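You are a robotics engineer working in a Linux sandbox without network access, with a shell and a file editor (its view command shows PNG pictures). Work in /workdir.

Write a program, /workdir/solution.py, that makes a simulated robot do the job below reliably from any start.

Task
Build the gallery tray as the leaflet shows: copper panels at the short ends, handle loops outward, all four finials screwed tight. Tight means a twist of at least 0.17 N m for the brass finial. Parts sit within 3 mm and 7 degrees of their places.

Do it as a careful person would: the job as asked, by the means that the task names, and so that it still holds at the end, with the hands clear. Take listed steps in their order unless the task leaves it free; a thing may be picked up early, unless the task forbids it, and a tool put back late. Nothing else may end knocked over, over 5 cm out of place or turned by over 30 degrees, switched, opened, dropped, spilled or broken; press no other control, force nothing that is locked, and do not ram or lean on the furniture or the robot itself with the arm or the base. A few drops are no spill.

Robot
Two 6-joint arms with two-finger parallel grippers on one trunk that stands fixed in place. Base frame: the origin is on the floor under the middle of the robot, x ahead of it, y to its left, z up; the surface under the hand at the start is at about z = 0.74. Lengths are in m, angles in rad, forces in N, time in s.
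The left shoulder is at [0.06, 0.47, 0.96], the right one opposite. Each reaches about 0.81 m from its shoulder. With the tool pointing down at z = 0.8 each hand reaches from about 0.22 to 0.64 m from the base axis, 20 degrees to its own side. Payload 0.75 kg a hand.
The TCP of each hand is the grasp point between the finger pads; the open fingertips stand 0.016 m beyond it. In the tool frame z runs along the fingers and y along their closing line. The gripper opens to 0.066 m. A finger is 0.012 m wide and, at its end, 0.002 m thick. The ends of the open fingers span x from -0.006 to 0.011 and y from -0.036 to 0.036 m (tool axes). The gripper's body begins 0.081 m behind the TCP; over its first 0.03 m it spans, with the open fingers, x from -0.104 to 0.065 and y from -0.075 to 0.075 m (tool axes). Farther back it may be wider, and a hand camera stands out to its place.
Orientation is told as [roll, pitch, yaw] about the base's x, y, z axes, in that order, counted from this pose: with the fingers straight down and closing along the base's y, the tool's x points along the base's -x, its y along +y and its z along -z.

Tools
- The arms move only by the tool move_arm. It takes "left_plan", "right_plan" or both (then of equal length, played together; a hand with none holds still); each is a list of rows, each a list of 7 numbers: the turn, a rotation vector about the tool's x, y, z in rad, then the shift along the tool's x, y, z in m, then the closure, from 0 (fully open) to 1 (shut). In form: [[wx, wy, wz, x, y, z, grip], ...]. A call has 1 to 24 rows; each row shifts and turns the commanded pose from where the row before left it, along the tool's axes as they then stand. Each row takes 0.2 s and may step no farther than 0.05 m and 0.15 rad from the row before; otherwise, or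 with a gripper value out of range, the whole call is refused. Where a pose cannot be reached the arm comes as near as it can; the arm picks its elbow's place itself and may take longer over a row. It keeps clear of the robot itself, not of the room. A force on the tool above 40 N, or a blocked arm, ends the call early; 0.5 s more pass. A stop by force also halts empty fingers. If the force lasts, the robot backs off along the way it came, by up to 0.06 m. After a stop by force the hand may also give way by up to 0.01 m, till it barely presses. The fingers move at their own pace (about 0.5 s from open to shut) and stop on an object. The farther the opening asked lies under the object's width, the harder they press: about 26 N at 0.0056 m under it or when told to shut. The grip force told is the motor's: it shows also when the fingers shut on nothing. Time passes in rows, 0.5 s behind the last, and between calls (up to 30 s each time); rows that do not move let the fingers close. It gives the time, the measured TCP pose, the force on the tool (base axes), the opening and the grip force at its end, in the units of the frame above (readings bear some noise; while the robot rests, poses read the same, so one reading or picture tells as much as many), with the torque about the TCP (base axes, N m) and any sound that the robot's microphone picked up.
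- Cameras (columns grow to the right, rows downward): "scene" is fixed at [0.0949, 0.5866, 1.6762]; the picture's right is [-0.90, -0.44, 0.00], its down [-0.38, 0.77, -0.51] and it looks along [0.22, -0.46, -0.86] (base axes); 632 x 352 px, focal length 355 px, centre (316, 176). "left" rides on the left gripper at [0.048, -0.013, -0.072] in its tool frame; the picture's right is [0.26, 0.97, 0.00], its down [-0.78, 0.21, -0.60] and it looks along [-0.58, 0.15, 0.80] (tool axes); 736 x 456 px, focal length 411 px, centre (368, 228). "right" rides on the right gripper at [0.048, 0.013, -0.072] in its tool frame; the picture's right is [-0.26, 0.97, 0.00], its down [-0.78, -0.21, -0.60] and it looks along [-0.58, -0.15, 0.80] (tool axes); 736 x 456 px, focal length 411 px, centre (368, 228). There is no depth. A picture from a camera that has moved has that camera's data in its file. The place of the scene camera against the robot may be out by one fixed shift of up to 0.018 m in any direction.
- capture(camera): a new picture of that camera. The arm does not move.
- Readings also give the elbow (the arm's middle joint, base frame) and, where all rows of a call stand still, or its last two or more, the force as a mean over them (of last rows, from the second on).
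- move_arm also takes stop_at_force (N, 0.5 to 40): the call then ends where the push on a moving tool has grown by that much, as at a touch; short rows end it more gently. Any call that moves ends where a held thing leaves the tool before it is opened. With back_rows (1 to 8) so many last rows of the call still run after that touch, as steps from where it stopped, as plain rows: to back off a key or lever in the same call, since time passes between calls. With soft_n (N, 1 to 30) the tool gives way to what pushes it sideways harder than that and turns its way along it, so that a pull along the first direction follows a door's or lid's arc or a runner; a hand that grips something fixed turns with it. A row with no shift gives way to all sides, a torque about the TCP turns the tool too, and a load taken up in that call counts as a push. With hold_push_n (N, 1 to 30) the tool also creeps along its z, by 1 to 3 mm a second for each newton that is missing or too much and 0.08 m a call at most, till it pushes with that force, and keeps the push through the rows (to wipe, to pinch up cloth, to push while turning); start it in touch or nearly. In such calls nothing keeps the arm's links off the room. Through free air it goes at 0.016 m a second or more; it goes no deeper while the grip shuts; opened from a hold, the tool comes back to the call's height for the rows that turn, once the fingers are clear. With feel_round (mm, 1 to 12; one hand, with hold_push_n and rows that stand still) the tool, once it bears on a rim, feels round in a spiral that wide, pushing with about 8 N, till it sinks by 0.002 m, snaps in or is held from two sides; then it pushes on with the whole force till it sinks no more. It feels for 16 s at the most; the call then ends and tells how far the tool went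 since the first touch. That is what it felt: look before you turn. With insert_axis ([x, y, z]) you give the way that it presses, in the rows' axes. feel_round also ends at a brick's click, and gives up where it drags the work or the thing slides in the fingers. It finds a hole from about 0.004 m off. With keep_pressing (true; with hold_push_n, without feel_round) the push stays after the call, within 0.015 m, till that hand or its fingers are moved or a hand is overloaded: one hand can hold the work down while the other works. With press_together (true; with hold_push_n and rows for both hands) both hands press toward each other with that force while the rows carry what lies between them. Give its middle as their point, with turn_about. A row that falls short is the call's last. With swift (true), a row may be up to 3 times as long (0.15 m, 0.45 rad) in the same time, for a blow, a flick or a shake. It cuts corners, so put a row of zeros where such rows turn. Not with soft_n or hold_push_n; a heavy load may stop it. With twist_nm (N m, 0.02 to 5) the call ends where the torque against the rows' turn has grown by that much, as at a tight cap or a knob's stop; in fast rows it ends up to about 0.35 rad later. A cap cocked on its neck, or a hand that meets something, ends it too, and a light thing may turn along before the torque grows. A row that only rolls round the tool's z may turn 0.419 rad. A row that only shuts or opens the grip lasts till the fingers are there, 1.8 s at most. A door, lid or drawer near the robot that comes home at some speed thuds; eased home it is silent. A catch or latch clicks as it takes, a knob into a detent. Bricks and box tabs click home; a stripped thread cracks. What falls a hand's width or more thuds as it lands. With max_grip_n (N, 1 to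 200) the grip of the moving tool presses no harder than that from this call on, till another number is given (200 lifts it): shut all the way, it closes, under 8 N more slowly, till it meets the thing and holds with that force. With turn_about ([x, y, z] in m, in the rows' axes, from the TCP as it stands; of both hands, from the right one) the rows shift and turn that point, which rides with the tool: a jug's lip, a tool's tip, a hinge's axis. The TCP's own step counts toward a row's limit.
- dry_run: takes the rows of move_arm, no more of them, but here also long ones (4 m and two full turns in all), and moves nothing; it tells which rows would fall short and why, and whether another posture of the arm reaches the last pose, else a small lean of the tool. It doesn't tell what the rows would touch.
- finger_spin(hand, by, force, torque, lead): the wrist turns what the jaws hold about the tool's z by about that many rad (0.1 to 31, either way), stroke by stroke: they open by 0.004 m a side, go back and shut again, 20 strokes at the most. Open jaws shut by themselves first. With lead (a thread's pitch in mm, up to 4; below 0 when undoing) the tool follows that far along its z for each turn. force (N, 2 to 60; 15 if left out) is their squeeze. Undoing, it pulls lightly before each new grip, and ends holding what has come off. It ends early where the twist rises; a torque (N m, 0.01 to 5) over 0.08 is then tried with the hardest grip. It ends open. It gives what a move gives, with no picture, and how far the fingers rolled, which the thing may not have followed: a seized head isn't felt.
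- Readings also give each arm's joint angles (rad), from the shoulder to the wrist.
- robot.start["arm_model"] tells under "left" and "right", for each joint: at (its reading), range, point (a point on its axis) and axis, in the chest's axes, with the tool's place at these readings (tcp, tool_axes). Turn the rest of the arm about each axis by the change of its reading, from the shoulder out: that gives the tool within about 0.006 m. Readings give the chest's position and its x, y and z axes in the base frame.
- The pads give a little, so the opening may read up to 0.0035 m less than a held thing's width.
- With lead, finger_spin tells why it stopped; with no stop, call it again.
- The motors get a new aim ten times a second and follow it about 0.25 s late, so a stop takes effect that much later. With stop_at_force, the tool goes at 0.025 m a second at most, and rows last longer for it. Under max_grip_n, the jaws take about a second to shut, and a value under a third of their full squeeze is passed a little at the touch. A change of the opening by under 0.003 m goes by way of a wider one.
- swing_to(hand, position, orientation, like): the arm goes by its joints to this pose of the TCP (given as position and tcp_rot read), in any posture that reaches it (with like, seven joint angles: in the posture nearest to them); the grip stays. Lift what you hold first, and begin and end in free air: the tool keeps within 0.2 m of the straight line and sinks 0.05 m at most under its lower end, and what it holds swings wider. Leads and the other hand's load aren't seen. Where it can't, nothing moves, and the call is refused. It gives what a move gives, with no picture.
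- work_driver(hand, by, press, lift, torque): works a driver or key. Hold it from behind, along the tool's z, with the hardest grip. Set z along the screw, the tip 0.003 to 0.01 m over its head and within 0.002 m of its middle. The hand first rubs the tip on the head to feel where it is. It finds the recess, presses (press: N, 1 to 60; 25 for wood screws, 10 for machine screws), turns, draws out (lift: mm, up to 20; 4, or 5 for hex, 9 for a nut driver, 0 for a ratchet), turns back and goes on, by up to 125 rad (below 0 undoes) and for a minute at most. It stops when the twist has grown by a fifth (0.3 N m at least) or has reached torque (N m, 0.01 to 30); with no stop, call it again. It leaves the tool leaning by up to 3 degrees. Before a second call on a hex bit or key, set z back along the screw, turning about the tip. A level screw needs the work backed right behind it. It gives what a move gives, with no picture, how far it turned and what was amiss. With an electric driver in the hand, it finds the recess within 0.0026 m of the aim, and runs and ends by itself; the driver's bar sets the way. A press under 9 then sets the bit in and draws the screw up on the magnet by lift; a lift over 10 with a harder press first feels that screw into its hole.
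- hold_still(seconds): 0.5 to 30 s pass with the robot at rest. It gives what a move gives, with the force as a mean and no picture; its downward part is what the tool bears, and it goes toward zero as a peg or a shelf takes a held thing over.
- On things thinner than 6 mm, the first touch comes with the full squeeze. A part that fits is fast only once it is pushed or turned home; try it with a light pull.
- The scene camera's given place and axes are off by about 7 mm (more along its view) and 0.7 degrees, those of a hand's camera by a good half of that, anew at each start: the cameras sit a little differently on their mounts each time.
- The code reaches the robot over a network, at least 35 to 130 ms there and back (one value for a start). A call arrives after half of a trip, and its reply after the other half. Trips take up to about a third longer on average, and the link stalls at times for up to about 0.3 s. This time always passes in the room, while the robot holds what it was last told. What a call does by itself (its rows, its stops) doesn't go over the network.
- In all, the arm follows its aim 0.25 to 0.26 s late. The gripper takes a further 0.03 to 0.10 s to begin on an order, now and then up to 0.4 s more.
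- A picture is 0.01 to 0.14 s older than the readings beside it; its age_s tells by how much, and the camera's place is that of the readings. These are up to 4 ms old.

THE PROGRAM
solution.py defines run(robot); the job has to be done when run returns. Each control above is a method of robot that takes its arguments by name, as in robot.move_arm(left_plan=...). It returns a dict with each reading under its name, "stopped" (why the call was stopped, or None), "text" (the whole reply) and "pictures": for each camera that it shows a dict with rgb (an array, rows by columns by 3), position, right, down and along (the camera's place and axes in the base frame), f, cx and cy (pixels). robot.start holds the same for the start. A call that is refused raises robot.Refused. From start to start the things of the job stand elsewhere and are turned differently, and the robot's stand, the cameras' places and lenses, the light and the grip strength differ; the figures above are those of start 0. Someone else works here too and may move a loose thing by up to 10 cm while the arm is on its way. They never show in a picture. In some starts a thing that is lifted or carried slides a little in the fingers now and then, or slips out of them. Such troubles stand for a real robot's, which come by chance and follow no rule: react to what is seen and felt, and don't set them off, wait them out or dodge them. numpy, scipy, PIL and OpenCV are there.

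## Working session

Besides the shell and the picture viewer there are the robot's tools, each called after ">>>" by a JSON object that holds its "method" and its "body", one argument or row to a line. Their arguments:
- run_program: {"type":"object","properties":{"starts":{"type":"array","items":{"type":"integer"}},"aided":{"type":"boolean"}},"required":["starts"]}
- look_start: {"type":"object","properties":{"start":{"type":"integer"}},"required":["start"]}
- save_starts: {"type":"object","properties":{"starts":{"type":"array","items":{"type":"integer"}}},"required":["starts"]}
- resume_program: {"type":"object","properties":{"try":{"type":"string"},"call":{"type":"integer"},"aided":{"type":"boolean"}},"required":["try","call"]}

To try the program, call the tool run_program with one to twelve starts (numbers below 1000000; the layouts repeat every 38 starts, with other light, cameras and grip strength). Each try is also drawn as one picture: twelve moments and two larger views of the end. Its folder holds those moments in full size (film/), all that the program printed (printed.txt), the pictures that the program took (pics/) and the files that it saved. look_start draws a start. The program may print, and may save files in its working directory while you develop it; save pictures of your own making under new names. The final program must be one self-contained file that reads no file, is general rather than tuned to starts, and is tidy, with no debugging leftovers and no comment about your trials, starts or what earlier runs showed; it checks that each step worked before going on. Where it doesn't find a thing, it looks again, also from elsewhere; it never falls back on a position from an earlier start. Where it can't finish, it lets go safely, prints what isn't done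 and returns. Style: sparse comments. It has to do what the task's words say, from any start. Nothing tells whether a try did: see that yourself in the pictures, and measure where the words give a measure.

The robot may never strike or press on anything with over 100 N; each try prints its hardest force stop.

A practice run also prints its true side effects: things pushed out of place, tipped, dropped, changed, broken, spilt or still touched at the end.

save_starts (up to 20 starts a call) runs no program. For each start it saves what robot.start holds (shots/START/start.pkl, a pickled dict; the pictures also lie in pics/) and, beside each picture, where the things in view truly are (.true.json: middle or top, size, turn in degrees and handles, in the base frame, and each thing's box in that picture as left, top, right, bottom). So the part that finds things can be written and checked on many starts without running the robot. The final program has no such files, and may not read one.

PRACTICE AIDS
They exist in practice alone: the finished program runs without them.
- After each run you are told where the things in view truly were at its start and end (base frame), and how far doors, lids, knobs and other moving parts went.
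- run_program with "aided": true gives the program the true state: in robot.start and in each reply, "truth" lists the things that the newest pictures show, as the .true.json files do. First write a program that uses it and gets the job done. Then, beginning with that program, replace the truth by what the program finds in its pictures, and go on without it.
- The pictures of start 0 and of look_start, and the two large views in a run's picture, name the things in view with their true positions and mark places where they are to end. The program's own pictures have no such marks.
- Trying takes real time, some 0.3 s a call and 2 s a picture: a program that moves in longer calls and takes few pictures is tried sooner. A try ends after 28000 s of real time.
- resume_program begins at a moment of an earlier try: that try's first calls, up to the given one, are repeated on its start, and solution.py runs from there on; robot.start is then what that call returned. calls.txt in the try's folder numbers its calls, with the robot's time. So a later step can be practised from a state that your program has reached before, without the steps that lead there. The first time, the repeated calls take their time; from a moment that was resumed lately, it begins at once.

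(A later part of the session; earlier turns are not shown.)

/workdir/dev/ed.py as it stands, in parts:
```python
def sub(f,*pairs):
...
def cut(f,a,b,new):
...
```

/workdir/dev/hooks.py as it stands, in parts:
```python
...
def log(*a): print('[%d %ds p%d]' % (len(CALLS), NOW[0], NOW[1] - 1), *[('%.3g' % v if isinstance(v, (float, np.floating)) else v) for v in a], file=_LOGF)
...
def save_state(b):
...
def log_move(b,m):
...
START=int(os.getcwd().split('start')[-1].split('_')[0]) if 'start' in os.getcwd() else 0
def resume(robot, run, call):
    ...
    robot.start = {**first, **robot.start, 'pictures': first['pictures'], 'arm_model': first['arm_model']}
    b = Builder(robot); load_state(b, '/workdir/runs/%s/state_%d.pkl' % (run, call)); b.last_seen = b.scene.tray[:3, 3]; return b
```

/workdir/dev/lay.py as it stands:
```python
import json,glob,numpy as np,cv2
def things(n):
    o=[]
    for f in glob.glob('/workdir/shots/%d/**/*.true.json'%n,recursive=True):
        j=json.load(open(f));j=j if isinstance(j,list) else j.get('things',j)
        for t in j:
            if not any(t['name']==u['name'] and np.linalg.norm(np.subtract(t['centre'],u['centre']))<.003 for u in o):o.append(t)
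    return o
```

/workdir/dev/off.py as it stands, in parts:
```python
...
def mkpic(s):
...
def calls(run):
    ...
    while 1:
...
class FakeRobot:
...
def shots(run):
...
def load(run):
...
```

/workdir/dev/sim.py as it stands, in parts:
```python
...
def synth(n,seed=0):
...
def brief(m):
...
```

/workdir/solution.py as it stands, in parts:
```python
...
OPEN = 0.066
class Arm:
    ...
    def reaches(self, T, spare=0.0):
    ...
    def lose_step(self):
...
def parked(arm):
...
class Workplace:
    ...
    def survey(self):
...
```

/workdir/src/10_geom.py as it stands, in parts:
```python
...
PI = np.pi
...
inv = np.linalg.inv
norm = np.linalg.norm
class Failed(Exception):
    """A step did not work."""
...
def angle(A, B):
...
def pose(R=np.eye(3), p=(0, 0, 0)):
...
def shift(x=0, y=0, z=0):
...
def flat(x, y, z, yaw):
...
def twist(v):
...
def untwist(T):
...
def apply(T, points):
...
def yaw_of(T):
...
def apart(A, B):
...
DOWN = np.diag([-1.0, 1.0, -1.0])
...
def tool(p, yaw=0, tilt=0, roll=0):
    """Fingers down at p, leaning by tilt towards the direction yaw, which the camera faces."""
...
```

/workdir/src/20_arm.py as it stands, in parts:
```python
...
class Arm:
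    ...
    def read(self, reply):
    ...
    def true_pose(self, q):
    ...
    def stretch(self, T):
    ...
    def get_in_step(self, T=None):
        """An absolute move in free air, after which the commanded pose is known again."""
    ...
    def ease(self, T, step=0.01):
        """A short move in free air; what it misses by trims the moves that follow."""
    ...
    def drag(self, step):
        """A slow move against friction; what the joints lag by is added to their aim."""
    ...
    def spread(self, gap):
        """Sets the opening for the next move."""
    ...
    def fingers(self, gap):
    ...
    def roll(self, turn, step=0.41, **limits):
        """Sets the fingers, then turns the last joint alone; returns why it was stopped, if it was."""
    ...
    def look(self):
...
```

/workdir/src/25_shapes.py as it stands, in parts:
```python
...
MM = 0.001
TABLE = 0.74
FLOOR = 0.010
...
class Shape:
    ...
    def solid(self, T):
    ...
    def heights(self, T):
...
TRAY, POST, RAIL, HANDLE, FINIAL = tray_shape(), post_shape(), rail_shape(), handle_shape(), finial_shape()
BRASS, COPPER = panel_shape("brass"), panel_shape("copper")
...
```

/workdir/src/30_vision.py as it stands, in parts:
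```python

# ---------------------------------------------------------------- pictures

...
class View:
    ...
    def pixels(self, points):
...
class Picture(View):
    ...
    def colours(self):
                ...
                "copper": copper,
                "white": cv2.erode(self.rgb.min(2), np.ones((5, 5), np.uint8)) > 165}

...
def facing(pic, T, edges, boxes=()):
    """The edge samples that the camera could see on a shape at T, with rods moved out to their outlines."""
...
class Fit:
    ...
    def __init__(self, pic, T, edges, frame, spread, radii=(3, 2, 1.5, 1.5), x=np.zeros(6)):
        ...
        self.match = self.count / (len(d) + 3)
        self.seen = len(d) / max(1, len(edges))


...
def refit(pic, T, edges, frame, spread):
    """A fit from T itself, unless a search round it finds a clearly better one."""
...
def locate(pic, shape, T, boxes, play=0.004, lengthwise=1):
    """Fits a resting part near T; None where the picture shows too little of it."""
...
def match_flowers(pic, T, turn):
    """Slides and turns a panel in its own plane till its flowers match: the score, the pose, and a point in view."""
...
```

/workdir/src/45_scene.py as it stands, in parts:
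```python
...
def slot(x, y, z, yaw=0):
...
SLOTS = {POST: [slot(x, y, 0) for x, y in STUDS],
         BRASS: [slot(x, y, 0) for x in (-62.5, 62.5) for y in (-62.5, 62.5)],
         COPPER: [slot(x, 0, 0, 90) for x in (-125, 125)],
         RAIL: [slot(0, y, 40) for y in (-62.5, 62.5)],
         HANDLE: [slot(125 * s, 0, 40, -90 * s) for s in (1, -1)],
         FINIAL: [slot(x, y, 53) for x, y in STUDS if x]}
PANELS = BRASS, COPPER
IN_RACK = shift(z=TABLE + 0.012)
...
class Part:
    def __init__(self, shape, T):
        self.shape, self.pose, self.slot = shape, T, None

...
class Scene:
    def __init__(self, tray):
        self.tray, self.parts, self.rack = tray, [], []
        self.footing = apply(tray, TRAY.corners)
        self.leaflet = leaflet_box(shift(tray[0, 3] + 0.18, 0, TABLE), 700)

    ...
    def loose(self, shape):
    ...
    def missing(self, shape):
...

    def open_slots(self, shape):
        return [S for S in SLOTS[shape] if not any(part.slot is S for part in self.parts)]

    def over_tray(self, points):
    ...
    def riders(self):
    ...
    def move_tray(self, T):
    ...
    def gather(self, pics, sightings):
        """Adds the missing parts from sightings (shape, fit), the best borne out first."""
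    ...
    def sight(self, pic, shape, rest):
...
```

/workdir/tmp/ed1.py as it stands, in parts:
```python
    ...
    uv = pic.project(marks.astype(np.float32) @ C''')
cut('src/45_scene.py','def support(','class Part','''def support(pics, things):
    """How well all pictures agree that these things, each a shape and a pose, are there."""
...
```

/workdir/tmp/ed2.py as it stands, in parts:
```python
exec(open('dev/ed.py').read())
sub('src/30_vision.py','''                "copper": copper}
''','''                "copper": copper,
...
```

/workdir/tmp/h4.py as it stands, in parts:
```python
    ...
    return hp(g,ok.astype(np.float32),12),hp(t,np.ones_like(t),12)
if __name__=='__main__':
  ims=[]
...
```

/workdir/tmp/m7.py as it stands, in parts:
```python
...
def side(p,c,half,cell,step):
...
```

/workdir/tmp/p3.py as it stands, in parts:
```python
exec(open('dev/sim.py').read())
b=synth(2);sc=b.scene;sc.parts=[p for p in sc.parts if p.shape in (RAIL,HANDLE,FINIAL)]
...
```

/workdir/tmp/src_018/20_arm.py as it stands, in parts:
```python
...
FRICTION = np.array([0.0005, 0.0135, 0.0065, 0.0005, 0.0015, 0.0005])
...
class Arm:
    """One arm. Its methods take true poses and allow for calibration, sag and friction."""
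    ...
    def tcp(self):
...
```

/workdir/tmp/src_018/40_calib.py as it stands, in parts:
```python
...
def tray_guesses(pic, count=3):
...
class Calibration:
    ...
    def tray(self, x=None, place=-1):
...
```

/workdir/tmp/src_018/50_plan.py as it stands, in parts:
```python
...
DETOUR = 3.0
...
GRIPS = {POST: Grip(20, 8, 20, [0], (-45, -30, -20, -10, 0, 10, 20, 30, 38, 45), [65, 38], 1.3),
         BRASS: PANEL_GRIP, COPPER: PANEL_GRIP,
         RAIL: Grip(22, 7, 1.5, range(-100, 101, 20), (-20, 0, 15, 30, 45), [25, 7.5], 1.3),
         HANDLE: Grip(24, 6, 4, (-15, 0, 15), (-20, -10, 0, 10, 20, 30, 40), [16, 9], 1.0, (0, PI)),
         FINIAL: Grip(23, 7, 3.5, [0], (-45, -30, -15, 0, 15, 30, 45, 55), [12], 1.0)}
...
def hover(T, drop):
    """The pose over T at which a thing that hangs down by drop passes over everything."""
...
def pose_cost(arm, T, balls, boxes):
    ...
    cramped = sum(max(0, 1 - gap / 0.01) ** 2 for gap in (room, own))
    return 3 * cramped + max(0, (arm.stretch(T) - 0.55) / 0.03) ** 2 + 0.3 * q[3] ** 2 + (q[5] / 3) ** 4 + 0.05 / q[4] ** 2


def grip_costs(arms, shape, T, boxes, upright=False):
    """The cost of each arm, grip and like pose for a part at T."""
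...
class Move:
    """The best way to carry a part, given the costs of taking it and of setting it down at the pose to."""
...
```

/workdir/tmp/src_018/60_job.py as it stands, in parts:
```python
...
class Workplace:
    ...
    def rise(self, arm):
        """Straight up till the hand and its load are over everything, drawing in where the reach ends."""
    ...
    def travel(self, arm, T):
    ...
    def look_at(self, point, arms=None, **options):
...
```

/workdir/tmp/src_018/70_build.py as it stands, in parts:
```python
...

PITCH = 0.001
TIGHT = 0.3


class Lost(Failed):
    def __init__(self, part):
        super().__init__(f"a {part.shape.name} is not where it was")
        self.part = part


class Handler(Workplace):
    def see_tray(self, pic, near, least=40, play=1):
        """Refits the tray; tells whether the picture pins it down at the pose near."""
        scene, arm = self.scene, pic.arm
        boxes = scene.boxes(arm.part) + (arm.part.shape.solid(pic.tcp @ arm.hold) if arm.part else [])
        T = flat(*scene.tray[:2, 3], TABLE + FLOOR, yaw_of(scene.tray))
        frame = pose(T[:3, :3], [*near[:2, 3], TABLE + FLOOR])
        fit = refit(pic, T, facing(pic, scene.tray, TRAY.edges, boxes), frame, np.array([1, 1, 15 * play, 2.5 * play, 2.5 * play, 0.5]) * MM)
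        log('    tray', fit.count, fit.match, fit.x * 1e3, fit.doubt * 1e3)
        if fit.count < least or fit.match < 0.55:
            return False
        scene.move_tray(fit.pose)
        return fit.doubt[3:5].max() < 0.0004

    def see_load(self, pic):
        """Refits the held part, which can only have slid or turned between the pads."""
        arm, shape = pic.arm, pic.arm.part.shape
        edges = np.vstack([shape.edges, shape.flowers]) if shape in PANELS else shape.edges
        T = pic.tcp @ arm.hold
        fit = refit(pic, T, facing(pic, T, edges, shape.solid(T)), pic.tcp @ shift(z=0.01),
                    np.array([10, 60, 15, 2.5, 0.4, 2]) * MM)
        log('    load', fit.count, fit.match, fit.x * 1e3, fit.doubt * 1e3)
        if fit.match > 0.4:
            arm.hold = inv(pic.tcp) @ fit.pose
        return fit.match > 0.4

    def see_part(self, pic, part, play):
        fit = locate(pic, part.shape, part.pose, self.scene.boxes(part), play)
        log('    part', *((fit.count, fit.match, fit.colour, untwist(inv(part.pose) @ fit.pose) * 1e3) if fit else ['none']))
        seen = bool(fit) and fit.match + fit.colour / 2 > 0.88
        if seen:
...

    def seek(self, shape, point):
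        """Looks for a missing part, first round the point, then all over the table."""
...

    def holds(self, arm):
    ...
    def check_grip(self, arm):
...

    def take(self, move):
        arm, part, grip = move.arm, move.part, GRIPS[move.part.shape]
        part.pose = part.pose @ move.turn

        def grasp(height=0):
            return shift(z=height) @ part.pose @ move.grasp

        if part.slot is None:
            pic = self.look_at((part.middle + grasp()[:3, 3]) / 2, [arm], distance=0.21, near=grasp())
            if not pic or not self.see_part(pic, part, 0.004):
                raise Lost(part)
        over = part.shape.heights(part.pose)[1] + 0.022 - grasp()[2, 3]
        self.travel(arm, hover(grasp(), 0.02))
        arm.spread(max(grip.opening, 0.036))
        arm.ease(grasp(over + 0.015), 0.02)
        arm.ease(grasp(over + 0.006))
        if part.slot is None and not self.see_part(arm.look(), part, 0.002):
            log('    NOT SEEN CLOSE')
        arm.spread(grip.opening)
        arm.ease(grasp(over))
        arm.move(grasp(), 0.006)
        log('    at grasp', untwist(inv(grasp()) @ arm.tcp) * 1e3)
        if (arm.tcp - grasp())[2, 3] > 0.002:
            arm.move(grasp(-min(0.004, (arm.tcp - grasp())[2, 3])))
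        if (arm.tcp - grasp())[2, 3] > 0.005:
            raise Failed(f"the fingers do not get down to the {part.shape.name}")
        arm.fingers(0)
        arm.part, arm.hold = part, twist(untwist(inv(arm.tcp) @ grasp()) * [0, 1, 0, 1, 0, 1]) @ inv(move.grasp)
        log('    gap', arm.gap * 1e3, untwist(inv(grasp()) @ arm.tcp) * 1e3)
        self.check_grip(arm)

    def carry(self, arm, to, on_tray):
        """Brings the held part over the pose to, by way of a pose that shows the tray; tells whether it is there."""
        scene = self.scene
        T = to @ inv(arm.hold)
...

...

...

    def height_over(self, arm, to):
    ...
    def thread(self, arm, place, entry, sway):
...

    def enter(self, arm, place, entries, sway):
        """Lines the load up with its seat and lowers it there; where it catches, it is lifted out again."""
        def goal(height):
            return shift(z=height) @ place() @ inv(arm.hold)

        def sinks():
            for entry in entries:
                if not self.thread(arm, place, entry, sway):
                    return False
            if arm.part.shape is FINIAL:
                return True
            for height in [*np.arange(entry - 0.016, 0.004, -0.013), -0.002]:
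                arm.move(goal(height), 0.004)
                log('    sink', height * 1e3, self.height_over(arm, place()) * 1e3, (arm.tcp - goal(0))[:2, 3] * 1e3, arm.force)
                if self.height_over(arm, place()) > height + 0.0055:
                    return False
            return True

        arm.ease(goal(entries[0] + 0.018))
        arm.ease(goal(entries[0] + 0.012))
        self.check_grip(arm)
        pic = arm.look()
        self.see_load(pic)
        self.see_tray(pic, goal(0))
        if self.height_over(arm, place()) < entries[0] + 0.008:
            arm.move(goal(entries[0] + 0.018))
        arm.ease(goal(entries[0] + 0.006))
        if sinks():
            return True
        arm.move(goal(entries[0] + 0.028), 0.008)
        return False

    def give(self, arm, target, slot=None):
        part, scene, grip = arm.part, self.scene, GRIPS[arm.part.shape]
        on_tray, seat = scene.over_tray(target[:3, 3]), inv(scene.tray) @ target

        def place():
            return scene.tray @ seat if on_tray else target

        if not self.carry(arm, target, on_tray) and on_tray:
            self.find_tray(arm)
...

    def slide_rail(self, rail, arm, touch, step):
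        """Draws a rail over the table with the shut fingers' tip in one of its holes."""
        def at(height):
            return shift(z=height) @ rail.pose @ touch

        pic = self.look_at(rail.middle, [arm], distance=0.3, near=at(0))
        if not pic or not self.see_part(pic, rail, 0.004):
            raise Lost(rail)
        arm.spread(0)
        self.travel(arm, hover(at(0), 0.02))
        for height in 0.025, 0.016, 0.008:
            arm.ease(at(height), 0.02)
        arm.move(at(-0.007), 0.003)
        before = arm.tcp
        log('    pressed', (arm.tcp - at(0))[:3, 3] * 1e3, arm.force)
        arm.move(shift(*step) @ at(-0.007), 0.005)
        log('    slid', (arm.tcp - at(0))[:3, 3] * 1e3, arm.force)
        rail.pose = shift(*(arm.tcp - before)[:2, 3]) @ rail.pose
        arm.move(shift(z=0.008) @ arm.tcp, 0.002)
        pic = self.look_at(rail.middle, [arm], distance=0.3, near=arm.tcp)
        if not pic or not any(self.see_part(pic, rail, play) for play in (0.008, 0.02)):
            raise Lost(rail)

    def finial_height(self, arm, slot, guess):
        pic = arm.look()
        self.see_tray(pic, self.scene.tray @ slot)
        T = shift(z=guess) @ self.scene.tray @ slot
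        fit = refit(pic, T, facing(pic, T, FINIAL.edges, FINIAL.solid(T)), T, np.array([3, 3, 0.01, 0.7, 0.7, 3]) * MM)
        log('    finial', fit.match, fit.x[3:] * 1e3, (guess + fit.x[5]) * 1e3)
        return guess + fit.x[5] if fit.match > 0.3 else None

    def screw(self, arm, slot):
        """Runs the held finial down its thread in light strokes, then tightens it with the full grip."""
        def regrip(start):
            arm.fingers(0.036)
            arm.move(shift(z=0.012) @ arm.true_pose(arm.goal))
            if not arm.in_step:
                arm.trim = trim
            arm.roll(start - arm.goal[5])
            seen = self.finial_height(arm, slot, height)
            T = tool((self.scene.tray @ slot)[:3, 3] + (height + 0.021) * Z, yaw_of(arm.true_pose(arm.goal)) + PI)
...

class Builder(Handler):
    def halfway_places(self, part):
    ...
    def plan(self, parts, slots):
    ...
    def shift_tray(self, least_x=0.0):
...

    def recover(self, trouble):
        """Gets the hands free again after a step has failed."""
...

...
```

```bash
cd /workdir; export OMP_NUM_THREADS=1; cat > tmp/ed3.py <<'E'
exec(open('dev/ed.py').read())
f='src/70_build.py'
sub('src/30_vision.py','''        self.seen = len(d) / max(1, len(edges))
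''','''        self.surplus = self.count - len(d) / 3
        self.seen = len(d) / max(1, len(edges))
''','np.uint8)) > 165}','np.uint8)) > 150}')
cut(f,'PITCH = 0.001','    def seek(','''PITCH = 0.001
TIGHT = 0.27
# Each try at a seat: how widely the load sways, and how far it is set off along its length.
TRIES = [(1, 0), (1.3, 0), (1.3, 0.0015), (1.3, -0.0015), (2, 0), (1.5, 0.003), (1.5, -0.003), (2.5, 0)]


class Handler(Workplace):
    def see_tray(self, pic, near, least=20, play=1):
        """Refits the tray. True: the picture pins it down at the pose near; False: it is elsewhere; None: unclear."""
        scene, arm = self.scene, pic.arm
        boxes = scene.boxes(arm.part) + (arm.part.shape.solid(pic.tcp @ arm.hold) if arm.part else [])
        T = flat(*scene.tray[:2, 3], TABLE + FLOOR, yaw_of(scene.tray))
        edges = facing(pic, scene.tray, TRAY.edges, boxes)
        edges = edges[~pic.at(pic.colours["white"], pic.pixels(apply(T, edges[:, :3])))]
        fit = refit(pic, T, edges, pose(T[:3, :3], [*near[:2, 3], TABLE + FLOOR]),
                    np.array([1, 1, 15 * play, 2.5 * play, 2.5 * play, 0.5]) * MM)
        log('    tray', fit.count, fit.match, fit.x * 1e3, fit.doubt * 1e3)
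        if fit.surplus < least:
            return False if fit.surplus < -15 else None
        scene.move_tray(fit.pose)
        return True if fit.doubt[3:5].max() < 0.0004 else None

    def see_load(self, pic):
        """Refits the held part, which can only have slid or turned between the pads."""
        arm, shape = pic.arm, pic.arm.part.shape
        T = pic.tcp @ arm.hold
        if shape in PANELS:
            score, found, _ = match_flowers(pic, T, 0.3)
            seen = score > 0.25 or score > 0.15 and apart(T, found) < 0.003
            log('    load', score, untwist(inv(T) @ found) * 1e3)
        else:
            fit = refit(pic, T, facing(pic, T, shape.edges, shape.solid(T)), pic.tcp @ shift(z=0.01),
                        np.array([10, 60, 15, 2.5, 0.4, 2]) * MM)
            found, seen = fit.pose, fit.match > 0.4
            log('    load', fit.count, fit.match, fit.x * 1e3, fit.doubt * 1e3)
        if seen:
            arm.hold = inv(pic.tcp) @ found
        return seen

    def see_taken_panel(self, pic):
        """The camera grazes the panel's face, so the known height has to tell how far off its flowers are."""
        T = pic.tcp @ pic.arm.hold
        score, found, spot = match_flowers(pic, T, 0)
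        ray = spot - pic.camera[:3, 3]
        log('    taken', score, untwist(inv(T) @ found) * 1e3)
        found = shift(*ray * (T - found)[2, 3] / ray[2]) @ found
        if score > 0.18 and apart(T, found) < 0.006:
            pic.arm.hold = inv(pic.tcp) @ found

    def see_part(self, pic, part, play):
        fit = locate(pic, part.shape, part.pose, self.scene.boxes(part), play)
        log('    part', *((fit.count, fit.match, fit.colour, untwist(inv(part.pose) @ fit.pose) * 1e3) if fit else ['none']))
        seen = fit and (fit.match + fit.colour / 2 > 0.8 and fit.colour > 0.3 or part.shape is POST and fit.match > 0.55)
        if seen:
            part.pose = fit.pose
        return bool(seen)

    def check_part(self, part, arm, near, point, distance=0.21, play=0.004):
        """Looks for a part where it should be, if need be from a second side."""
        for turns, farther in ((0, 30, -30, 60, -60, 90, -90), 0), ((50, -50, 90, -90, 20, -20), 0.04):
            pic = self.look_at(point, [arm], distance=distance + farther, near=near, turns=turns)
            if pic and self.scene.over_tray(part.middle):
                self.see_tray(pic, part.pose)
            if pic and self.see_part(pic, part, play):
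                return
        self.scene.lose(part, part.middle)
        raise Failed(f"a {part.shape.name} is not where it should be")

    def find_tray(self, arm):
        """Looks at the whole tray, wherever it has got to."""
        scene = self.scene
        for aside in (0, 0), (0, 0.07), (0, -0.07), (0.07, 0), (-0.07, 0):
            pic = self.look_at(scene.tray[:3, 3] + [*aside, 0], [arm], distance=0.3)
            if pic:
                if self.see_tray(pic, scene.tray, 35):
                    return
                before = scene.tray
                for T in tray_guesses(pic):
                    scene.move_tray(T @ flat(0, 0, 0, PI * (angle(T, before) > PI / 2)))
                    if self.see_tray(pic, T, 70, 2):
                        return
                scene.move_tray(before)
        raise Failed("the tray is not to be seen")

''')
cut(f,'    def take(','    def carry(','''    def take(self, move):
        arm, part, grip = move.arm, move.part, GRIPS[move.part.shape]
        part.pose = part.pose @ move.turn

        def grasp(height=0):
            return shift(z=height) @ part.pose @ move.grasp

        over = part.shape.heights(part.pose)[1] + 0.022 - grasp()[2, 3]
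        for _ in range(2):
            if part.slot is None:
                self.check_part(part, arm, grasp(), (part.middle + grasp()[:3, 3]) / 2)
            self.travel(arm, hover(grasp(), 0.02))
            arm.get_in_step()
            arm.spread(max(grip.opening, 0.036))
            arm.ease(grasp(over + 0.015), 0.02)
            arm.ease(grasp(over + 0.006))
            if part.slot is not None or self.see_part(arm.look(), part, 0.002):
                break
        arm.spread(grip.opening)
        arm.ease(grasp(over))
        arm.move(grasp(), 0.006)
        log('    at grasp', untwist(inv(grasp()) @ arm.tcp) * 1e3)
        if (arm.tcp - grasp())[2, 3] > 0.002:
            arm.move(grasp(-min(0.004, (arm.tcp - grasp())[2, 3])))
        if (arm.tcp - grasp())[2, 3] > 0.005:
            raise Failed(f"the fingers do not get down to the {part.shape.name}")
        arm.fingers(0)
        arm.part, arm.hold = part, twist(untwist(inv(arm.tcp) @ grasp()) * [0, 1, 0, 1, 0, 1]) @ inv(move.grasp)
        log('    gap', arm.gap * 1e3, untwist(inv(grasp()) @ arm.tcp) * 1e3)
        self.check_grip(arm)
        if part.shape in PANELS:
            self.see_taken_panel(arm.look())

''')
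cut(f,'    def enter(','    def slide_rail(','''    def enter(self, arm, place, entries, sway):
        """Lines the load up with its seat and lowers it there; where it catches, it is lifted out again."""
        def goal(height):
            return shift(z=height) @ place() @ inv(arm.hold)

        def sinks():
            for entry in entries:
                if not self.thread(arm, place, entry, sway):
                    return False
            if arm.part.shape is FINIAL:
                return True
            for height in [*np.arange(entry - 0.016, 0.004, -0.013), -0.002]:
                arm.move(goal(height), 0.004)
                log('    sink', height * 1e3, self.height_over(arm, place()) * 1e3, (arm.tcp - goal(0))[:2, 3] * 1e3, arm.force)
                if self.height_over(arm, place()) > height + (0.007 if height > 0 else 0.0055):
                    return False
            return True

        arm.ease(goal(entries[0] + 0.018))
        arm.ease(goal(entries[0] + 0.012))
        self.check_grip(arm)
        pic = arm.look()
        self.see_load(pic)
        if self.see_tray(pic, goal(0)) is False and self.scene.over_tray(place()[:3, 3]):
            self.line_up(arm, place)
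            return False
        if self.height_over(arm, place()) < entries[0] + 0.008:
            arm.move(goal(entries[0] + 0.018))
        arm.ease(goal(entries[0] + 0.006))
        if sinks():
            return True
        arm.move(goal(entries[0] + 0.028), 0.008)
        return False

    def line_up(self, arm, place):
        on_tray = self.scene.over_tray(place()[:3, 3])
        if not self.carry(arm, place(), on_tray) and on_tray:
            self.find_tray(arm)
        T = place() @ inv(arm.hold)
        T = hover(T, T[2, 3] - arm.part.shape.heights(place())[0])
        if apart(T, arm.tcp) > 0.01:
            self.travel(arm, T)

    def give(self, arm, target, slot=None):
        part, scene, grip = arm.part, self.scene, GRIPS[arm.part.shape]
        on_tray, seat, aside = scene.over_tray(target[:3, 3]), inv(scene.tray) @ target, 0

        def place():
            return scene.tray @ seat if on_tray else target

        self.line_up(arm, place)
        if slot is not None or part.shape in PANELS and abs(target[2, 1]) < 0.3:
            entries = [0.0475, 0.038] if part.shape is POST and abs(seat[0, 3]) < 0.01 else grip.entries if on_tray else [0.01]
            for sway, aside in TRIES:
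                if self.enter(arm, lambda: place() @ shift(aside), entries, grip.sway * sway):
                    break
                if aside < 0:
                    self.line_up(arm, place)
            else:
                raise Failed(f"the {part.shape.name} does not go in")
        else:
            arm.move(shift(z=-0.001) @ place() @ inv(arm.hold), 0.006)
        log('    seated', self.height_over(arm, place()) * 1e3, (arm.tcp @ arm.hold - place())[:2, 3] * 1e3, arm.force)
        self.check_grip(arm)
        if part.shape is FINIAL and slot is not None:
            self.screw(arm, slot)
        part.pose, part.slot, arm.part = place(), None, None
        arm.fingers(grip.opening)
        if slot is not None:
            self.check_part(part, arm, arm.tcp, 0.8 * part.middle + 0.2 * scene.tray[:3, 3], 0.23, 0.002)
            if apart(part.pose, place()) > 0.005:
                raise Failed(f"the {part.shape.name} sits beside its place")
            part.pose, part.slot = place(), slot

    def pull_tray(self, step):
        """Slides the tray by a part that sits on its middle line; tells whether there was one to hold."""
        scene, moves = self.scene, []
        for part in scene.riders():
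            lever = (part.middle - scene.tray[:3, 3]) * [1, 1, 0]
            if part.slot is not None and norm(np.cross(lever, step)) < 0.01 * norm(step):
                to = shift(*step) @ part.pose
                take = grip_costs(self.arms, part.shape, part.pose, scene.boxes(part))
                moves.append(Move(self.arms, part, take, grip_costs(self.arms, part.shape, to, []), to))
                moves[-1].cost += DETOUR * (lever @ step < 0)
        move = min(moves, key=lambda m: m.cost, default=None)
        if move is None or move.cost == np.inf:
            return False
        arm = move.arm
        log('PULL', step * 1e3, move.part.shape.name, move.cost, arm.name)
        self.find_tray(arm)
        self.take(move)
        before = arm.tcp
        try:
            arm.drag(step)
        finally:
            scene.move_tray(flat(*arm.tcp[:2, 3], 0, yaw_of(arm.tcp @ inv(before))) @ shift(*-before[:2, 3]) @ scene.tray)
            arm.part = None
            arm.fingers(GRIPS[move.part.shape].opening)
        log('    pulled', (arm.tcp - before)[:3, 3] * 1e3, yaw_of(arm.tcp @ inv(before)) * 1e3)
        self.find_tray(arm)
        return True

''')
cut(f,'    def slide_rail(','class Builder','''    def slide_rail(self, rail, arm, touch, step):
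        """Draws a rail over the table with the shut fingers' tip in one of its holes."""
        def at(height):
            return shift(z=height) @ rail.pose @ touch

        self.check_part(rail, arm, at(0), rail.middle, 0.3)
        arm.spread(0)
        self.travel(arm, hover(at(0), 0.02))
        arm.get_in_step()
        for height in 0.025, 0.016, 0.008:
            arm.ease(at(height), 0.02)
        arm.move(at(-0.007), 0.003)
        before = arm.tcp
        log('    pressed', (arm.tcp - at(0))[:3, 3] * 1e3, arm.force)
        arm.move(shift(*step) @ at(-0.007), 0.005)
        log('    slid', (arm.tcp - at(0))[:3, 3] * 1e3, arm.force)
        rail.pose = shift(*(arm.tcp - before)[:2, 3]) @ rail.pose
        arm.move(shift(z=0.008) @ arm.tcp, 0.002)
        self.check_part(rail, arm, arm.tcp, rail.middle, 0.3, 0.012)

    def regrip(self, arm, slot, height, start):
        """Lets go of a finial, winds the wrist back to start and lines up anew; tells how high the finial stands."""
        arm.fingers(0.036)
        arm.move(shift(z=0.012) @ arm.true_pose(arm.goal))
        if not arm.in_step:
            arm.get_in_step()
        arm.roll(start - arm.goal[5])
        pic = arm.look()
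        self.see_tray(pic, self.scene.tray @ slot)
        T = shift(z=height) @ self.scene.tray @ slot
        fit = refit(pic, T, facing(pic, T, FINIAL.edges, FINIAL.solid(T)), T, np.array([3, 3, 0.01, 0.7, 0.7, 3]) * MM)
        log('    finial', fit.match, fit.x[3:] * 1e3, (height + fit.x[5]) * 1e3)
        if fit.match > 0.3:
            height, T = np.clip(height + fit.x[5] / 2, 0, 0.008), fit.pose
        T = tool([*T[:2, 3], TABLE + FLOOR + slot[2, 3] + height + 0.021], yaw_of(arm.true_pose(arm.goal)) + PI)
        arm.ease(shift(z=0.005) @ T)
        for _ in range(3):
            arm.ease(T)
            if apart(arm.tcp, T) < 0.002:
                break
        arm.spread(0)
        return height

    def tighten(self, arm):
        """Turns on in small steps with the full grip; tells whether the twist came up."""
        twists = [0]
        while arm.goal[5] < 1.5:
            stopped = arm.roll(0.08 if twists[-1] > 0.13 else 0.15, max_grip_n=200)
            twists.append(arm.twist)
            log('    tighten', arm.q[5], (arm.goal - arm.q)[5] * 1e3, arm.twist, arm.force, arm.gap * 1e3)
            if stopped or not self.holds(arm):
                break
            if np.mean(twists[-2:]) > TIGHT:
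                return True
        return False

    def screw(self, arm, slot):
        """Runs the held finial down its thread in light strokes, then tightens it."""
        height = 0.0068
        try:
            for _ in range(16):
                start = arm.q[5]
                stopped = arm.roll(2.85 - arm.goal[5], twist_nm=0.08, max_grip_n=9)
                log('    stroke', arm.q[5], arm.twist, arm.force, arm.gap * 1e3, (arm.tcp - self.scene.tray @ slot)[:3, 3] * 1e3)
                if arm.gap < 0.012:
                    break
                height = max(0, height - PITCH * (arm.q[5] - start) / 2 / PI)
                down = height < (0.0025 if stopped else 0.0001)
                height = self.regrip(arm, slot, height, -1 if down else -2.85)
                if down:
                    if self.tighten(arm):
                        return
                    height = self.regrip(arm, slot, height, -2.85)
            raise Failed("a finial does not get tight")
        finally:
            arm.spread(0.036)
            arm.roll(0, max_grip_n=200)


''')
cut(f,'    def recover(',None,'''    def free_hands(self):
        """After a failed step: puts down what is still held, and notes what has been lost."""
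        arm = self.busy
        part = arm.part
        if part and self.holds(arm):
            self.give(arm, part.pose)
        elif part:
            self.scene.lose(part, apply(arm.tcp @ arm.hold, part.shape.middle))
            arm.part = None
            arm.fingers(max(arm.gap + 0.01, GRIPS[part.shape].opening))
        self.rise(arm)

    def advance(self, shape):
        scene = self.scene
        if scene.missing(shape):
            self.seek(shape, scene.last_seen)
        if not scene.loose(shape):
            raise Failed(f"a {shape.name} is nowhere to be seen")
        if shape is FINIAL:
            self.shift_tray()
        parts, slots = scene.loose(shape), scene.open_slots(shape)
        for _ in range(3):
            move = self.plan(parts, slots)
            if move.cost > 3 * DETOUR and self.shift_tray(0.395 * (shape is RAIL)):
                move = self.plan(parts, slots)
            if move.cost == np.inf:
                break
            log_move(self, move)
            if move.slide:
                self.slide_rail(move.part, *move.slide)
            else:
                self.take(move)
                self.give(move.arm, move.to, move.slot)
            if move.part.slot is not None:
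                return
            parts, slots = [move.part], [move.bound_for]
        raise Failed(f"a {shape.name} or its place is out of reach")

    def build(self, shapes=SLOTS):
        for shape in shapes:
            troubles = 0
            while self.scene.open_slots(shape):
                try:
                    self.free_hands()
                    save_state(self)
                    self.advance(shape)
                    troubles = 0
                except Failed as trouble:
                    log('TROUBLE', trouble)
                    troubles += 1
                    if troubles > 5:
                        raise
''')
sub('src/45_scene.py','''        self.footing = apply(tray, TRAY.corners)
''','''        self.footing, self.last_seen = apply(tray, TRAY.corners), tray[:3, 3]
''','''    def open_slots(''','''    def lose(self, part, point):
        self.parts.remove(part)
        self.last_seen = point

    def open_slots(''')
E
python3 tmp/ed3.py; grep -n "Lost" src/*.py; grep -h -B3 -A2 "fell short" runs/01[4-8]*/log.txt | sed -E 's/ +/ /g' | cut -c1-170
```

```text
[439 661s p119] reply move_arm {'stops so far': '1, the hardest at 45 N'}
[439 661s p119] ease [ 9.9 -0.4 15.5] [ 13.7 -16.8 -17.2 0.5 3.2 -4.6] [-7.8 10.6 12. -6.7 -2. 7.7]
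[440 663s p119] reply move_arm {'stops so far': '1, the hardest at 45 N'}
[440 663s p119] TROUBLE the left arm fell short
[441 664s p119] reply move_arm {'stops so far': '1, the hardest at 45 N'}
--
[642 1014s p150] at grasp [ 0.4 -1. -3.9 -0.1 0.1 0.1]
[643 1015s p150] gap 21 [-1.6 -0.9 -3.9 -1.3 1.9 0.5]
[644 1019s p150] pulled [-31.2 -9.4 9.9] [14.7 3.7 0.9]
[645 1021s p150] TROUBLE the right arm fell short
[649 1025s p151] load 13 0.149 [-0.5 -2.3 -0.8 -0.2 -0.2 0.8] [9.9 5.1 4.3 0.8 0.1 1. ]
[649 1025s p151] tray 11 0.0418 [-0. -0. 20.9 5.6 -1. 0. ] [1. 1. 9.1 0.7 0.2 0.5]
--
 self.send([self.command(self.motors(T)) for T in poses])
 ~~~~~~~~~^^^^^^^^^^^^^^^^^^^^^^^^^^^^^^^^^^^^^^^^^^^^^^^
 File "solution.py", line 226, in send
 raise Failed(self.reply["stopped"] or f"the {self.name} arm fell short")
<run_path>.Failed: the right arm fell short

During handling of the above exception, another exception occurred:
--
 self.send([self.command(self.motors(T)) for T in poses])
 ~~~~~~~~~^^^^^^^^^^^^^^^^^^^^^^^^^^^^^^^^^^^^^^^^^^^^^^^
 File "solution.py", line 226, in send
 raise Failed(self.reply["stopped"] or f"the {self.name} arm fell short")
<run_path>.Failed: stopped in row 7 (right hand): the held thing left the tool; the commanded pose is now the measured one

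--
[676 1077s p152] ease [ 2.1 0.6 13.9] [ 2.1 -31.7 19.3 0.9 -0.4 -4. ] [ 0.4 -0.9 5.2 -2.5 2.8 1. ]
[677 1078s p152] ease [ 5.1 -0.9 25.8] [ 1.9 -46.6 12.1 4. 3.6 -8.7] [-0.3 12. 1. -3.9 1.5 4. ]
[678 1078s p153] part 60 0.545 0.828 [-0. 0. -2.3 -1.9 0.3 0.1]
[679 1080s p153] TROUBLE the left arm fell short
[681 1082s p153] MOVE rail 6.03 left [587.3 15.6 743.6] [475.8 3.1 790.1] 30 -103 ('SLIDE', 'left', array([ 2.1, -3.7, -9.1]), -124, array([-15., 80., 0.]))
[683 1088s p154] part 97 0.503 0.886 [ 0. -0. 4.7 -8.4 -0.2 -0.3]
```

```bash
cd /workdir; export OMP_NUM_THREADS=1; cat > tmp/s2.py <<'E'
exec(open('dev/off.py').read())
C=calls('runs/018_start20');print(C[0]['arm_model']['left']['range'])
a=Arm(FakeRobot(C[0]),'left')
for i in range(674,681):
    k,kw,r=C[i]
    if 'left_position' in r:
        a.read(r);print(i,k,len(kw.get('left_plan',[])),r.get('left_position'),a.q,a.stretch(a.tcp).round(3),r['left_ft_force'],r['text'][:0])
print(C[677][2]['text'][:600])
E
python3 tmp/s2.py; grep -h "MOVE rail" runs/018_start20/log.txt | cut -c1-150
```

```text
[[-3.05433, 3.05433], [-1.81514, 1.22173], [0.0, 0.0], [0.03491, 3.10669], [-3.05433, 3.05433], [-1.8326, 2.19911], [-3.05433, 3.05433]]
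675 move_arm 8 [0.5828, 0.0669, 0.8554] [-0.47  1.14  0.53 -0.73  1.24  1.32] 0.598 [-3.0, 1.9, 0.9] 
676 move_arm 5 [0.5819, 0.0665, 0.7935] [-0.47  1.22  0.58 -0.77  1.13  1.42] 0.595 [2.9, -0.9, 0.9] 
677 move_arm 1 [0.5849, 0.0649, 0.7963] [-0.47  1.23  0.56 -0.78  1.13  1.42] 0.596 [-1.5, 1.0, -0.4] 
679 move_arm 1 [0.5877, 0.0627, 0.8021] [-0.47  1.23  0.53 -0.78  1.14  1.43] 0.597 [-0.2, 0.7, 0.6] 
680 move_arm 5 [0.582, 0.0665, 0.8486] [-0.46  1.11  0.62 -0.77  1.17  1.4 ] 0.592 [7.3, -2.7, -1.7] 
time: 1078.5
left_position: [0.5849, 0.0649, 0.7963]
left_tcp_rot: [0.002, -0.763, -1.627]
left_ft_force: [-1.5, 1.0, -0.4]
left_torque: [0.03, 0.02, -0.08]
left_finger_gap: 0.0356
left_grasp_force: 0.0
left_joint angles: [0.466, 1.229, 0.0, 0.557, 0.773, 1.133, -1.422]
left_elbow: [0.3299, 0.3341, 1.0049]
right_position: [0.3248, -0.4719, 0.9544]
right_tcp_rot: [0.057, -0.023, -0.002]
right_ft_force: [-0.7, 0.2, -0.2]
right_torque: [0.02, 0.02, 0.04]
right_finger_gap: 0.0208
right_grasp_force: 0.0
right_joint angles: [-0.051, -0.253, 0.0, 2.206, 0.063, 1.171, -0.073]
right_elbow: [0.0421, -0.
[638 1016s p144] MOVE rail 0.474 left [270.1 -13.8 744.6] [351.1  11.9 789.7] 0 -20  
[662 1050s p149] MOVE rail 5 left [568.4  15.6 744.2] [475.8   3.1 790.1] 30 -63  
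[672 1067s p151] MOVE rail 5.11 left [568.9  14.4 743.8] [475.8   3.1 790.1] 45 -47  
[681 1082s p153] MOVE rail 6.03 left [587.3  15.6 743.6] [475.8   3.1 790.1] 30 -103  ('SLIDE', 'left', array([ 2.1, -3.7, -9.1]), -124, array([-15., 
[693 1105s p155] MOVE rail 2.04 left [578.3 102.3 743.3] [475.8   3.1 790.1] 30 -23  
```

```bash
cd /workdir; export OMP_NUM_THREADS=1; cat > tmp/ed4.py <<'E'
exec(open('dev/ed.py').read())
f='src/70_build.py'
cut(f,'    def screw(','class Builder','''    def screw(self, arm, slot):
        """Runs the held finial down its thread in light strokes, then tightens it; tells whether it is tight."""
        height, down, tight = 0.0068, False, False
        for stroke in range(18):
            try:
                if stroke:
                    height = self.regrip(arm, slot, height, -1 if down else -2.85)
                start = arm.q[5]
                if down:
                    tight, stopped = self.tighten(arm), False
                else:
                    stopped = arm.roll(2.85 - arm.goal[5], twist_nm=0.08, max_grip_n=9)
                    log('    stroke', arm.q[5], arm.twist, arm.force, arm.gap * 1e3, (arm.tcp - self.scene.tray @ slot)[:3, 3] * 1e3)
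            except Failed as trouble:
                log('    SCREW TROUBLE', trouble)
                continue
            if tight or arm.gap < 0.012:
                break
            height = max(0, height - PITCH * (arm.q[5] - start) / 2 / PI)
            down = not down and height < (0.0025 if stopped else 0.0001)
        arm.spread(0.036)
        arm.roll(0, max_grip_n=200)
        return tight


''')
sub(f,'''            self.screw(arm, slot)
''','''            part.tight = self.screw(arm, slot)
''','''            self.travel(arm, hover(grasp(), 0.02))
            arm.get_in_step()
''','''            if not arm.reaches(grasp(), -0.003):
                raise Failed(f"the {part.shape.name} has to be taken another way")
            self.travel(arm, hover(grasp(), 0.02))
            arm.get_in_step()
''')
sub('src/45_scene.py','self.shape, self.pose, self.slot = shape, T, None','self.shape, self.pose, self.slot, self.tight = shape, T, None, False')
sub('src/50_plan.py','''    return 3 * cramped + max(0, (arm.stretch(T) - 0.55) / 0.03) ** 2 + 0.3 * q[3] ** 2''','''    strain = max(0, (arm.stretch(T) - 0.55) / 0.03) ** 2 + max(0, (q[1] - 1.14) / 0.04) ** 2
    return 3 * cramped + strain + 0.3 * q[3] ** 2''')
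sub('dev/hooks.py',"; b.last_seen = b.scene.tray[:3, 3]; return b","; return b")
open('dev/hooks.py','a').write('''
DROP = [None]; _send = Arm.send
def _send2(arm, aims):
    if DROP[0] is None or not arm.part: return _send(arm, aims)
    P = np.array([arm.aim[:3, 3]] + [T[:3, 3] for T in aims]); s = np.cumsum(norm(np.diff(P, axis=0), axis=1))
    if s[-1] < DROP[0]: DROP[0] -= s[-1]; return _send(arm, aims)
    k = int((s >= DROP[0]).argmax()); DROP[0] = None; rows = []
    for i, T in enumerate(aims[:k + 2]):
        rows.append([*untwist(inv(arm.aim) @ T).tolist(), 1.0 if i < k else float(1 - (arm.gap + 0.005) / OPEN)]); arm.aim = T
    arm.robot.move_arm(**{arm.name + '_plan': rows[:24]}); arm.read(arm.robot.move_arm(**{arm.name + '_plan': [[0] * 6 + [1]]}))
    log('DEVDROP', arm.part.shape.name, arm.tcp[:3, 3] * 1e3)
    arm.lose_step(); arm.trim = np.zeros(6); raise Failed('dev drop')
Arm.send = _send2
def mem():
    import resource; return int(resource.getrusage(resource.RUSAGE_SELF).ru_maxrss / 1024), int(time.process_time())
''')
open('dev/e15.py','w').write('''
def drops(b):
    rng = np.random.default_rng(START); sc = b.scene; b.build([POST]); _take = b.take
    def take(m):
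        _take(m)
        if rng.random() < (0.6 if m.part.shape in PANELS else 0.85): DROP[0] = 0.08 if rng.random() < 0.6 else rng.uniform(0.1, 0.3)
    b.take = take; b.seek = lambda *a: None; b.shift_tray = lambda *a: False
    for shape in list(SLOTS)[1:]:
        for k in range(len(SLOTS[shape])):
            if not sc.loose(shape): break
            try: DROP[0] = None; b.advance(shape)
            except Failed as e:
                log('TROUBLE', e); DROP[0] = None; n = len(sc.parts)
                try:
                    b.free_hands()
                    if len(sc.parts) < n:
                        for turn in (0, 70, -70, 140):
                            if b.look_at(np.r_[sc.last_seen[:2], 0.76], distance=0.26, turns=(turn, turn * 0.7, -turn)): log('DROPPIC', shape.name, sc.last_seen * 1e3)
                except Failed as e: log('TROUBLE2', e); b.busy.part = None
def run(robot):
    import traceback
    b = Builder(robot)
    try:
        b.survey()
        if START >= 1000: drops(b)
        else: b.build()
        b.travel(b.busy, parked(b.busy))
    except Exception:
        log('CRASH', traceback.format_exc())
    log('END', {s.name: len(b.scene.open_slots(s)) for s in SLOTS if b.scene.open_slots(s)}, sum(p.tight for p in b.scene.parts), mem())
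''')
E
python3 tmp/ed4.py; cat src/*.py dev/hooks.py dev/e15.py > solution.py; python3 -m pyflakes solution.py 2>/dev/null | head; cat > tmp/mem.py <<'E'
exec(open('dev/off.py').read())
import resource
run='runs/018_start6';S=shots(run);arms,sc0=load(run);sc=Scene(sc0.tray);sc.leaflet=sc0.leaflet
P=[mkpic(s) for s in S[:44]];t=time.time()
si=[s for pic in P[20:] for shape in SLOTS for s in sc.sight(pic,shape,IN_RACK if shape in PANELS else shift(z=TABLE))];print(len(si),time.time()-t)
sc.gather(P,si);print({s.name:sc.missing(s) for s in SLOTS},time.time()-t,resource.getrusage(0).ru_maxrss/1024)
E
python3 tmp/mem.py
```

```text
140 23.318572282791138
{'post': 0, 'brass panel': 0, 'copper panel': 0, 'rail': 0, 'handle': 0, 'finial': 0} 25.72053551673889 241.1953125
```

```bash
cd /workdir; export OMP_NUM_THREADS=1; cat > dev/mock.py <<'E'
exec(open('dev/sim.py').read())
IMG=cv2.imread(shots('runs/018_start6')[94]['file'])[:,:,::-1].copy()
class Mock:
    class Refused(Exception): pass
    def __init__(s,b): s.b=b;s.T={a.name:a.reading for a in b.arms};s.g={'left':0,'right':0};s.n=0;s.rows=0;s.pics=0;s.tw=0;s.w=0.02
    def reply(s):
        r={'stopped':None}
        for h,T in s.T.items():
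            r.update({h+'_position':T[:3,3],h+'_tcp_rot':Rotation.from_matrix(T[:3,:3]@DOWN).as_euler('xyz'),h+'_finger_gap':max((1-s.g[h])*OPEN,s.w[h] if isinstance(s.w,dict) else s.w),h+'_ft_force':[0,0,0],h+'_torque':-T[:3,2]*.3,h+'_joint angles':[0]*7})
        return r
    def move_arm(s,**k):
        s.n+=1
        for h in s.T:
            for row in k.get(h+'_plan',[]):
                assert norm(row[3:6])<=.05 and (norm(row[:3])<=.15 or norm(row[:2])==0 and abs(row[2])<.419) and len(k[h+'_plan'])<=24,row
                s.T[h]=s.T[h]@twist(np.array(row[:6],float));s.g[h]=row[6];s.rows+=1
        return s.reply()
    def swing_to(s,hand,position,orientation,like): s.n+=1;s.T[hand]=pose(Rotation.from_euler('xyz',orientation).as_matrix()@DOWN,position);return s.reply()
    def capture(s,camera):
        s.pics+=1;a=s.b.arms[camera=='right'];C=shift(*a.camera_bias)@s.T[camera]@a.mount
        return {'pictures':{camera:dict(rgb=IMG,position=C[:3,3],right=C[:3,0],down=C[:3,1],along=C[:3,2])}}
SAG=SAG*0;FRICTION=FRICTION*0;time.sleep=lambda t:None
def save_state(b): pass
def mock(n):
    b=synth(n);R=b.robot=Mock(b);b.busy=b.arms[0];R.w={'left':0,'right':0}
    for a in b.arms: a.robot=R;a.get_in_step(parked(a))
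    b.see_tray=lambda *a:True;b.see_part=lambda *a:True;b.see_load=lambda p:True;b.see_taken_panel=lambda p:None
    t=b.take
    def take(m): R.w[m.arm.name]=getattr(m,'grip',GRIPS[m.part.shape]).width;t(m)
    b.take=take;return b
if __name__=='__main__':
    def log(*a):
        if a[0] in('TROUBLE','PULL'): print(*a)
    def log_move(b,m): print(brief(m),end='; ')
    for n in map(int,sys.argv[1:]):
        b=mock(n);b.build();print('\ncalls',b.robot.n,'rows',b.robot.rows,'pics',b.robot.pics,[p.tight for p in b.scene.parts if p.shape is FINIAL])
E
python3 dev/mock.py 1; cat > tmp/t1.py <<'E'
exec(open('dev/off.py').read())
S=shots('runs/018_start6');b=Builder.__new__(Builder);arms,b.scene=load('runs/018_start6');s=S[94];p=mkpic(s);p.arm.hold=s['hold'];p.arm.part=Part(BRASS,np.eye(4));b.scene.tray=s['scene'][0]
b.see_taken_panel(p);print(b.see_load(p),b.see_tray(p,b.scene.tray));p=mkpic(S[45]);print([b.see_part(p,q,.004) for q in b.scene.loose(POST)][:2])
E
python3 tmp/t1.py
```

```text
post 0.5 l t0; post 0.9 r t20; post 1.8 l t-30; post 2.1 l t-30; post 3.8 r t38; post> 4.9 l t30; post 0.4 r t0; bras> 3.8 l t20; bras 0.1 r t0; bras> 4.8 l t20; bras 1.2 r t20; bras> 3.7 l t20; bras 0.1 r t0; bras 0.6 l t20; copp> 5.8 l t20; copp 2.1 r t20; copp 0.6 l t20; rail 0.5 r t0; rail 7.1 l t-20; rail 2.0 r t15; hand 0.7 r t-10; hand 1.9 r t-20; PULL [-59.99   1.05   0.  ] rail 0.5026777269469676 right
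PULL [ 1.05 59.99  0.  ] handle 0.24087487416541786 left
fini 1.5 r t0; fini 1.5 r t0; fini> 6.2 r t30; fini 1.7 l t0; fini> 6.7 r t30; fini 1.5 l t0; 
calls 824 rows 4118 pics 174 [True, True, True, True]
    taken 0.5283985508255474 [ 0.   0.  -0.  -0.8  0.   5.6]
    load 0.5491524778477298 [-0.   0.   0.   0.  -0.   0.8]
    tray 226 0.7337662337662337 [-0.05 -0.04  0.5  -0.31 -0.13  0.33] [0.96 0.97 1.52 0.1  0.07 0.2 ]
True True
    part none
    part 67 0.6036036036036037 0.9195402298850576 [  0.    -0.   -23.06   1.01   0.19  -0.29]
    part none
    part none
    part none
    part none
[False, True]
```

```bash
cd /workdir; (for i in $(seq 1 240); do free -m | awk '/Mem/{print $3}'; sleep 15; done > tmp/memlog.txt 2>&1 &)
```

```text
(no output)
```

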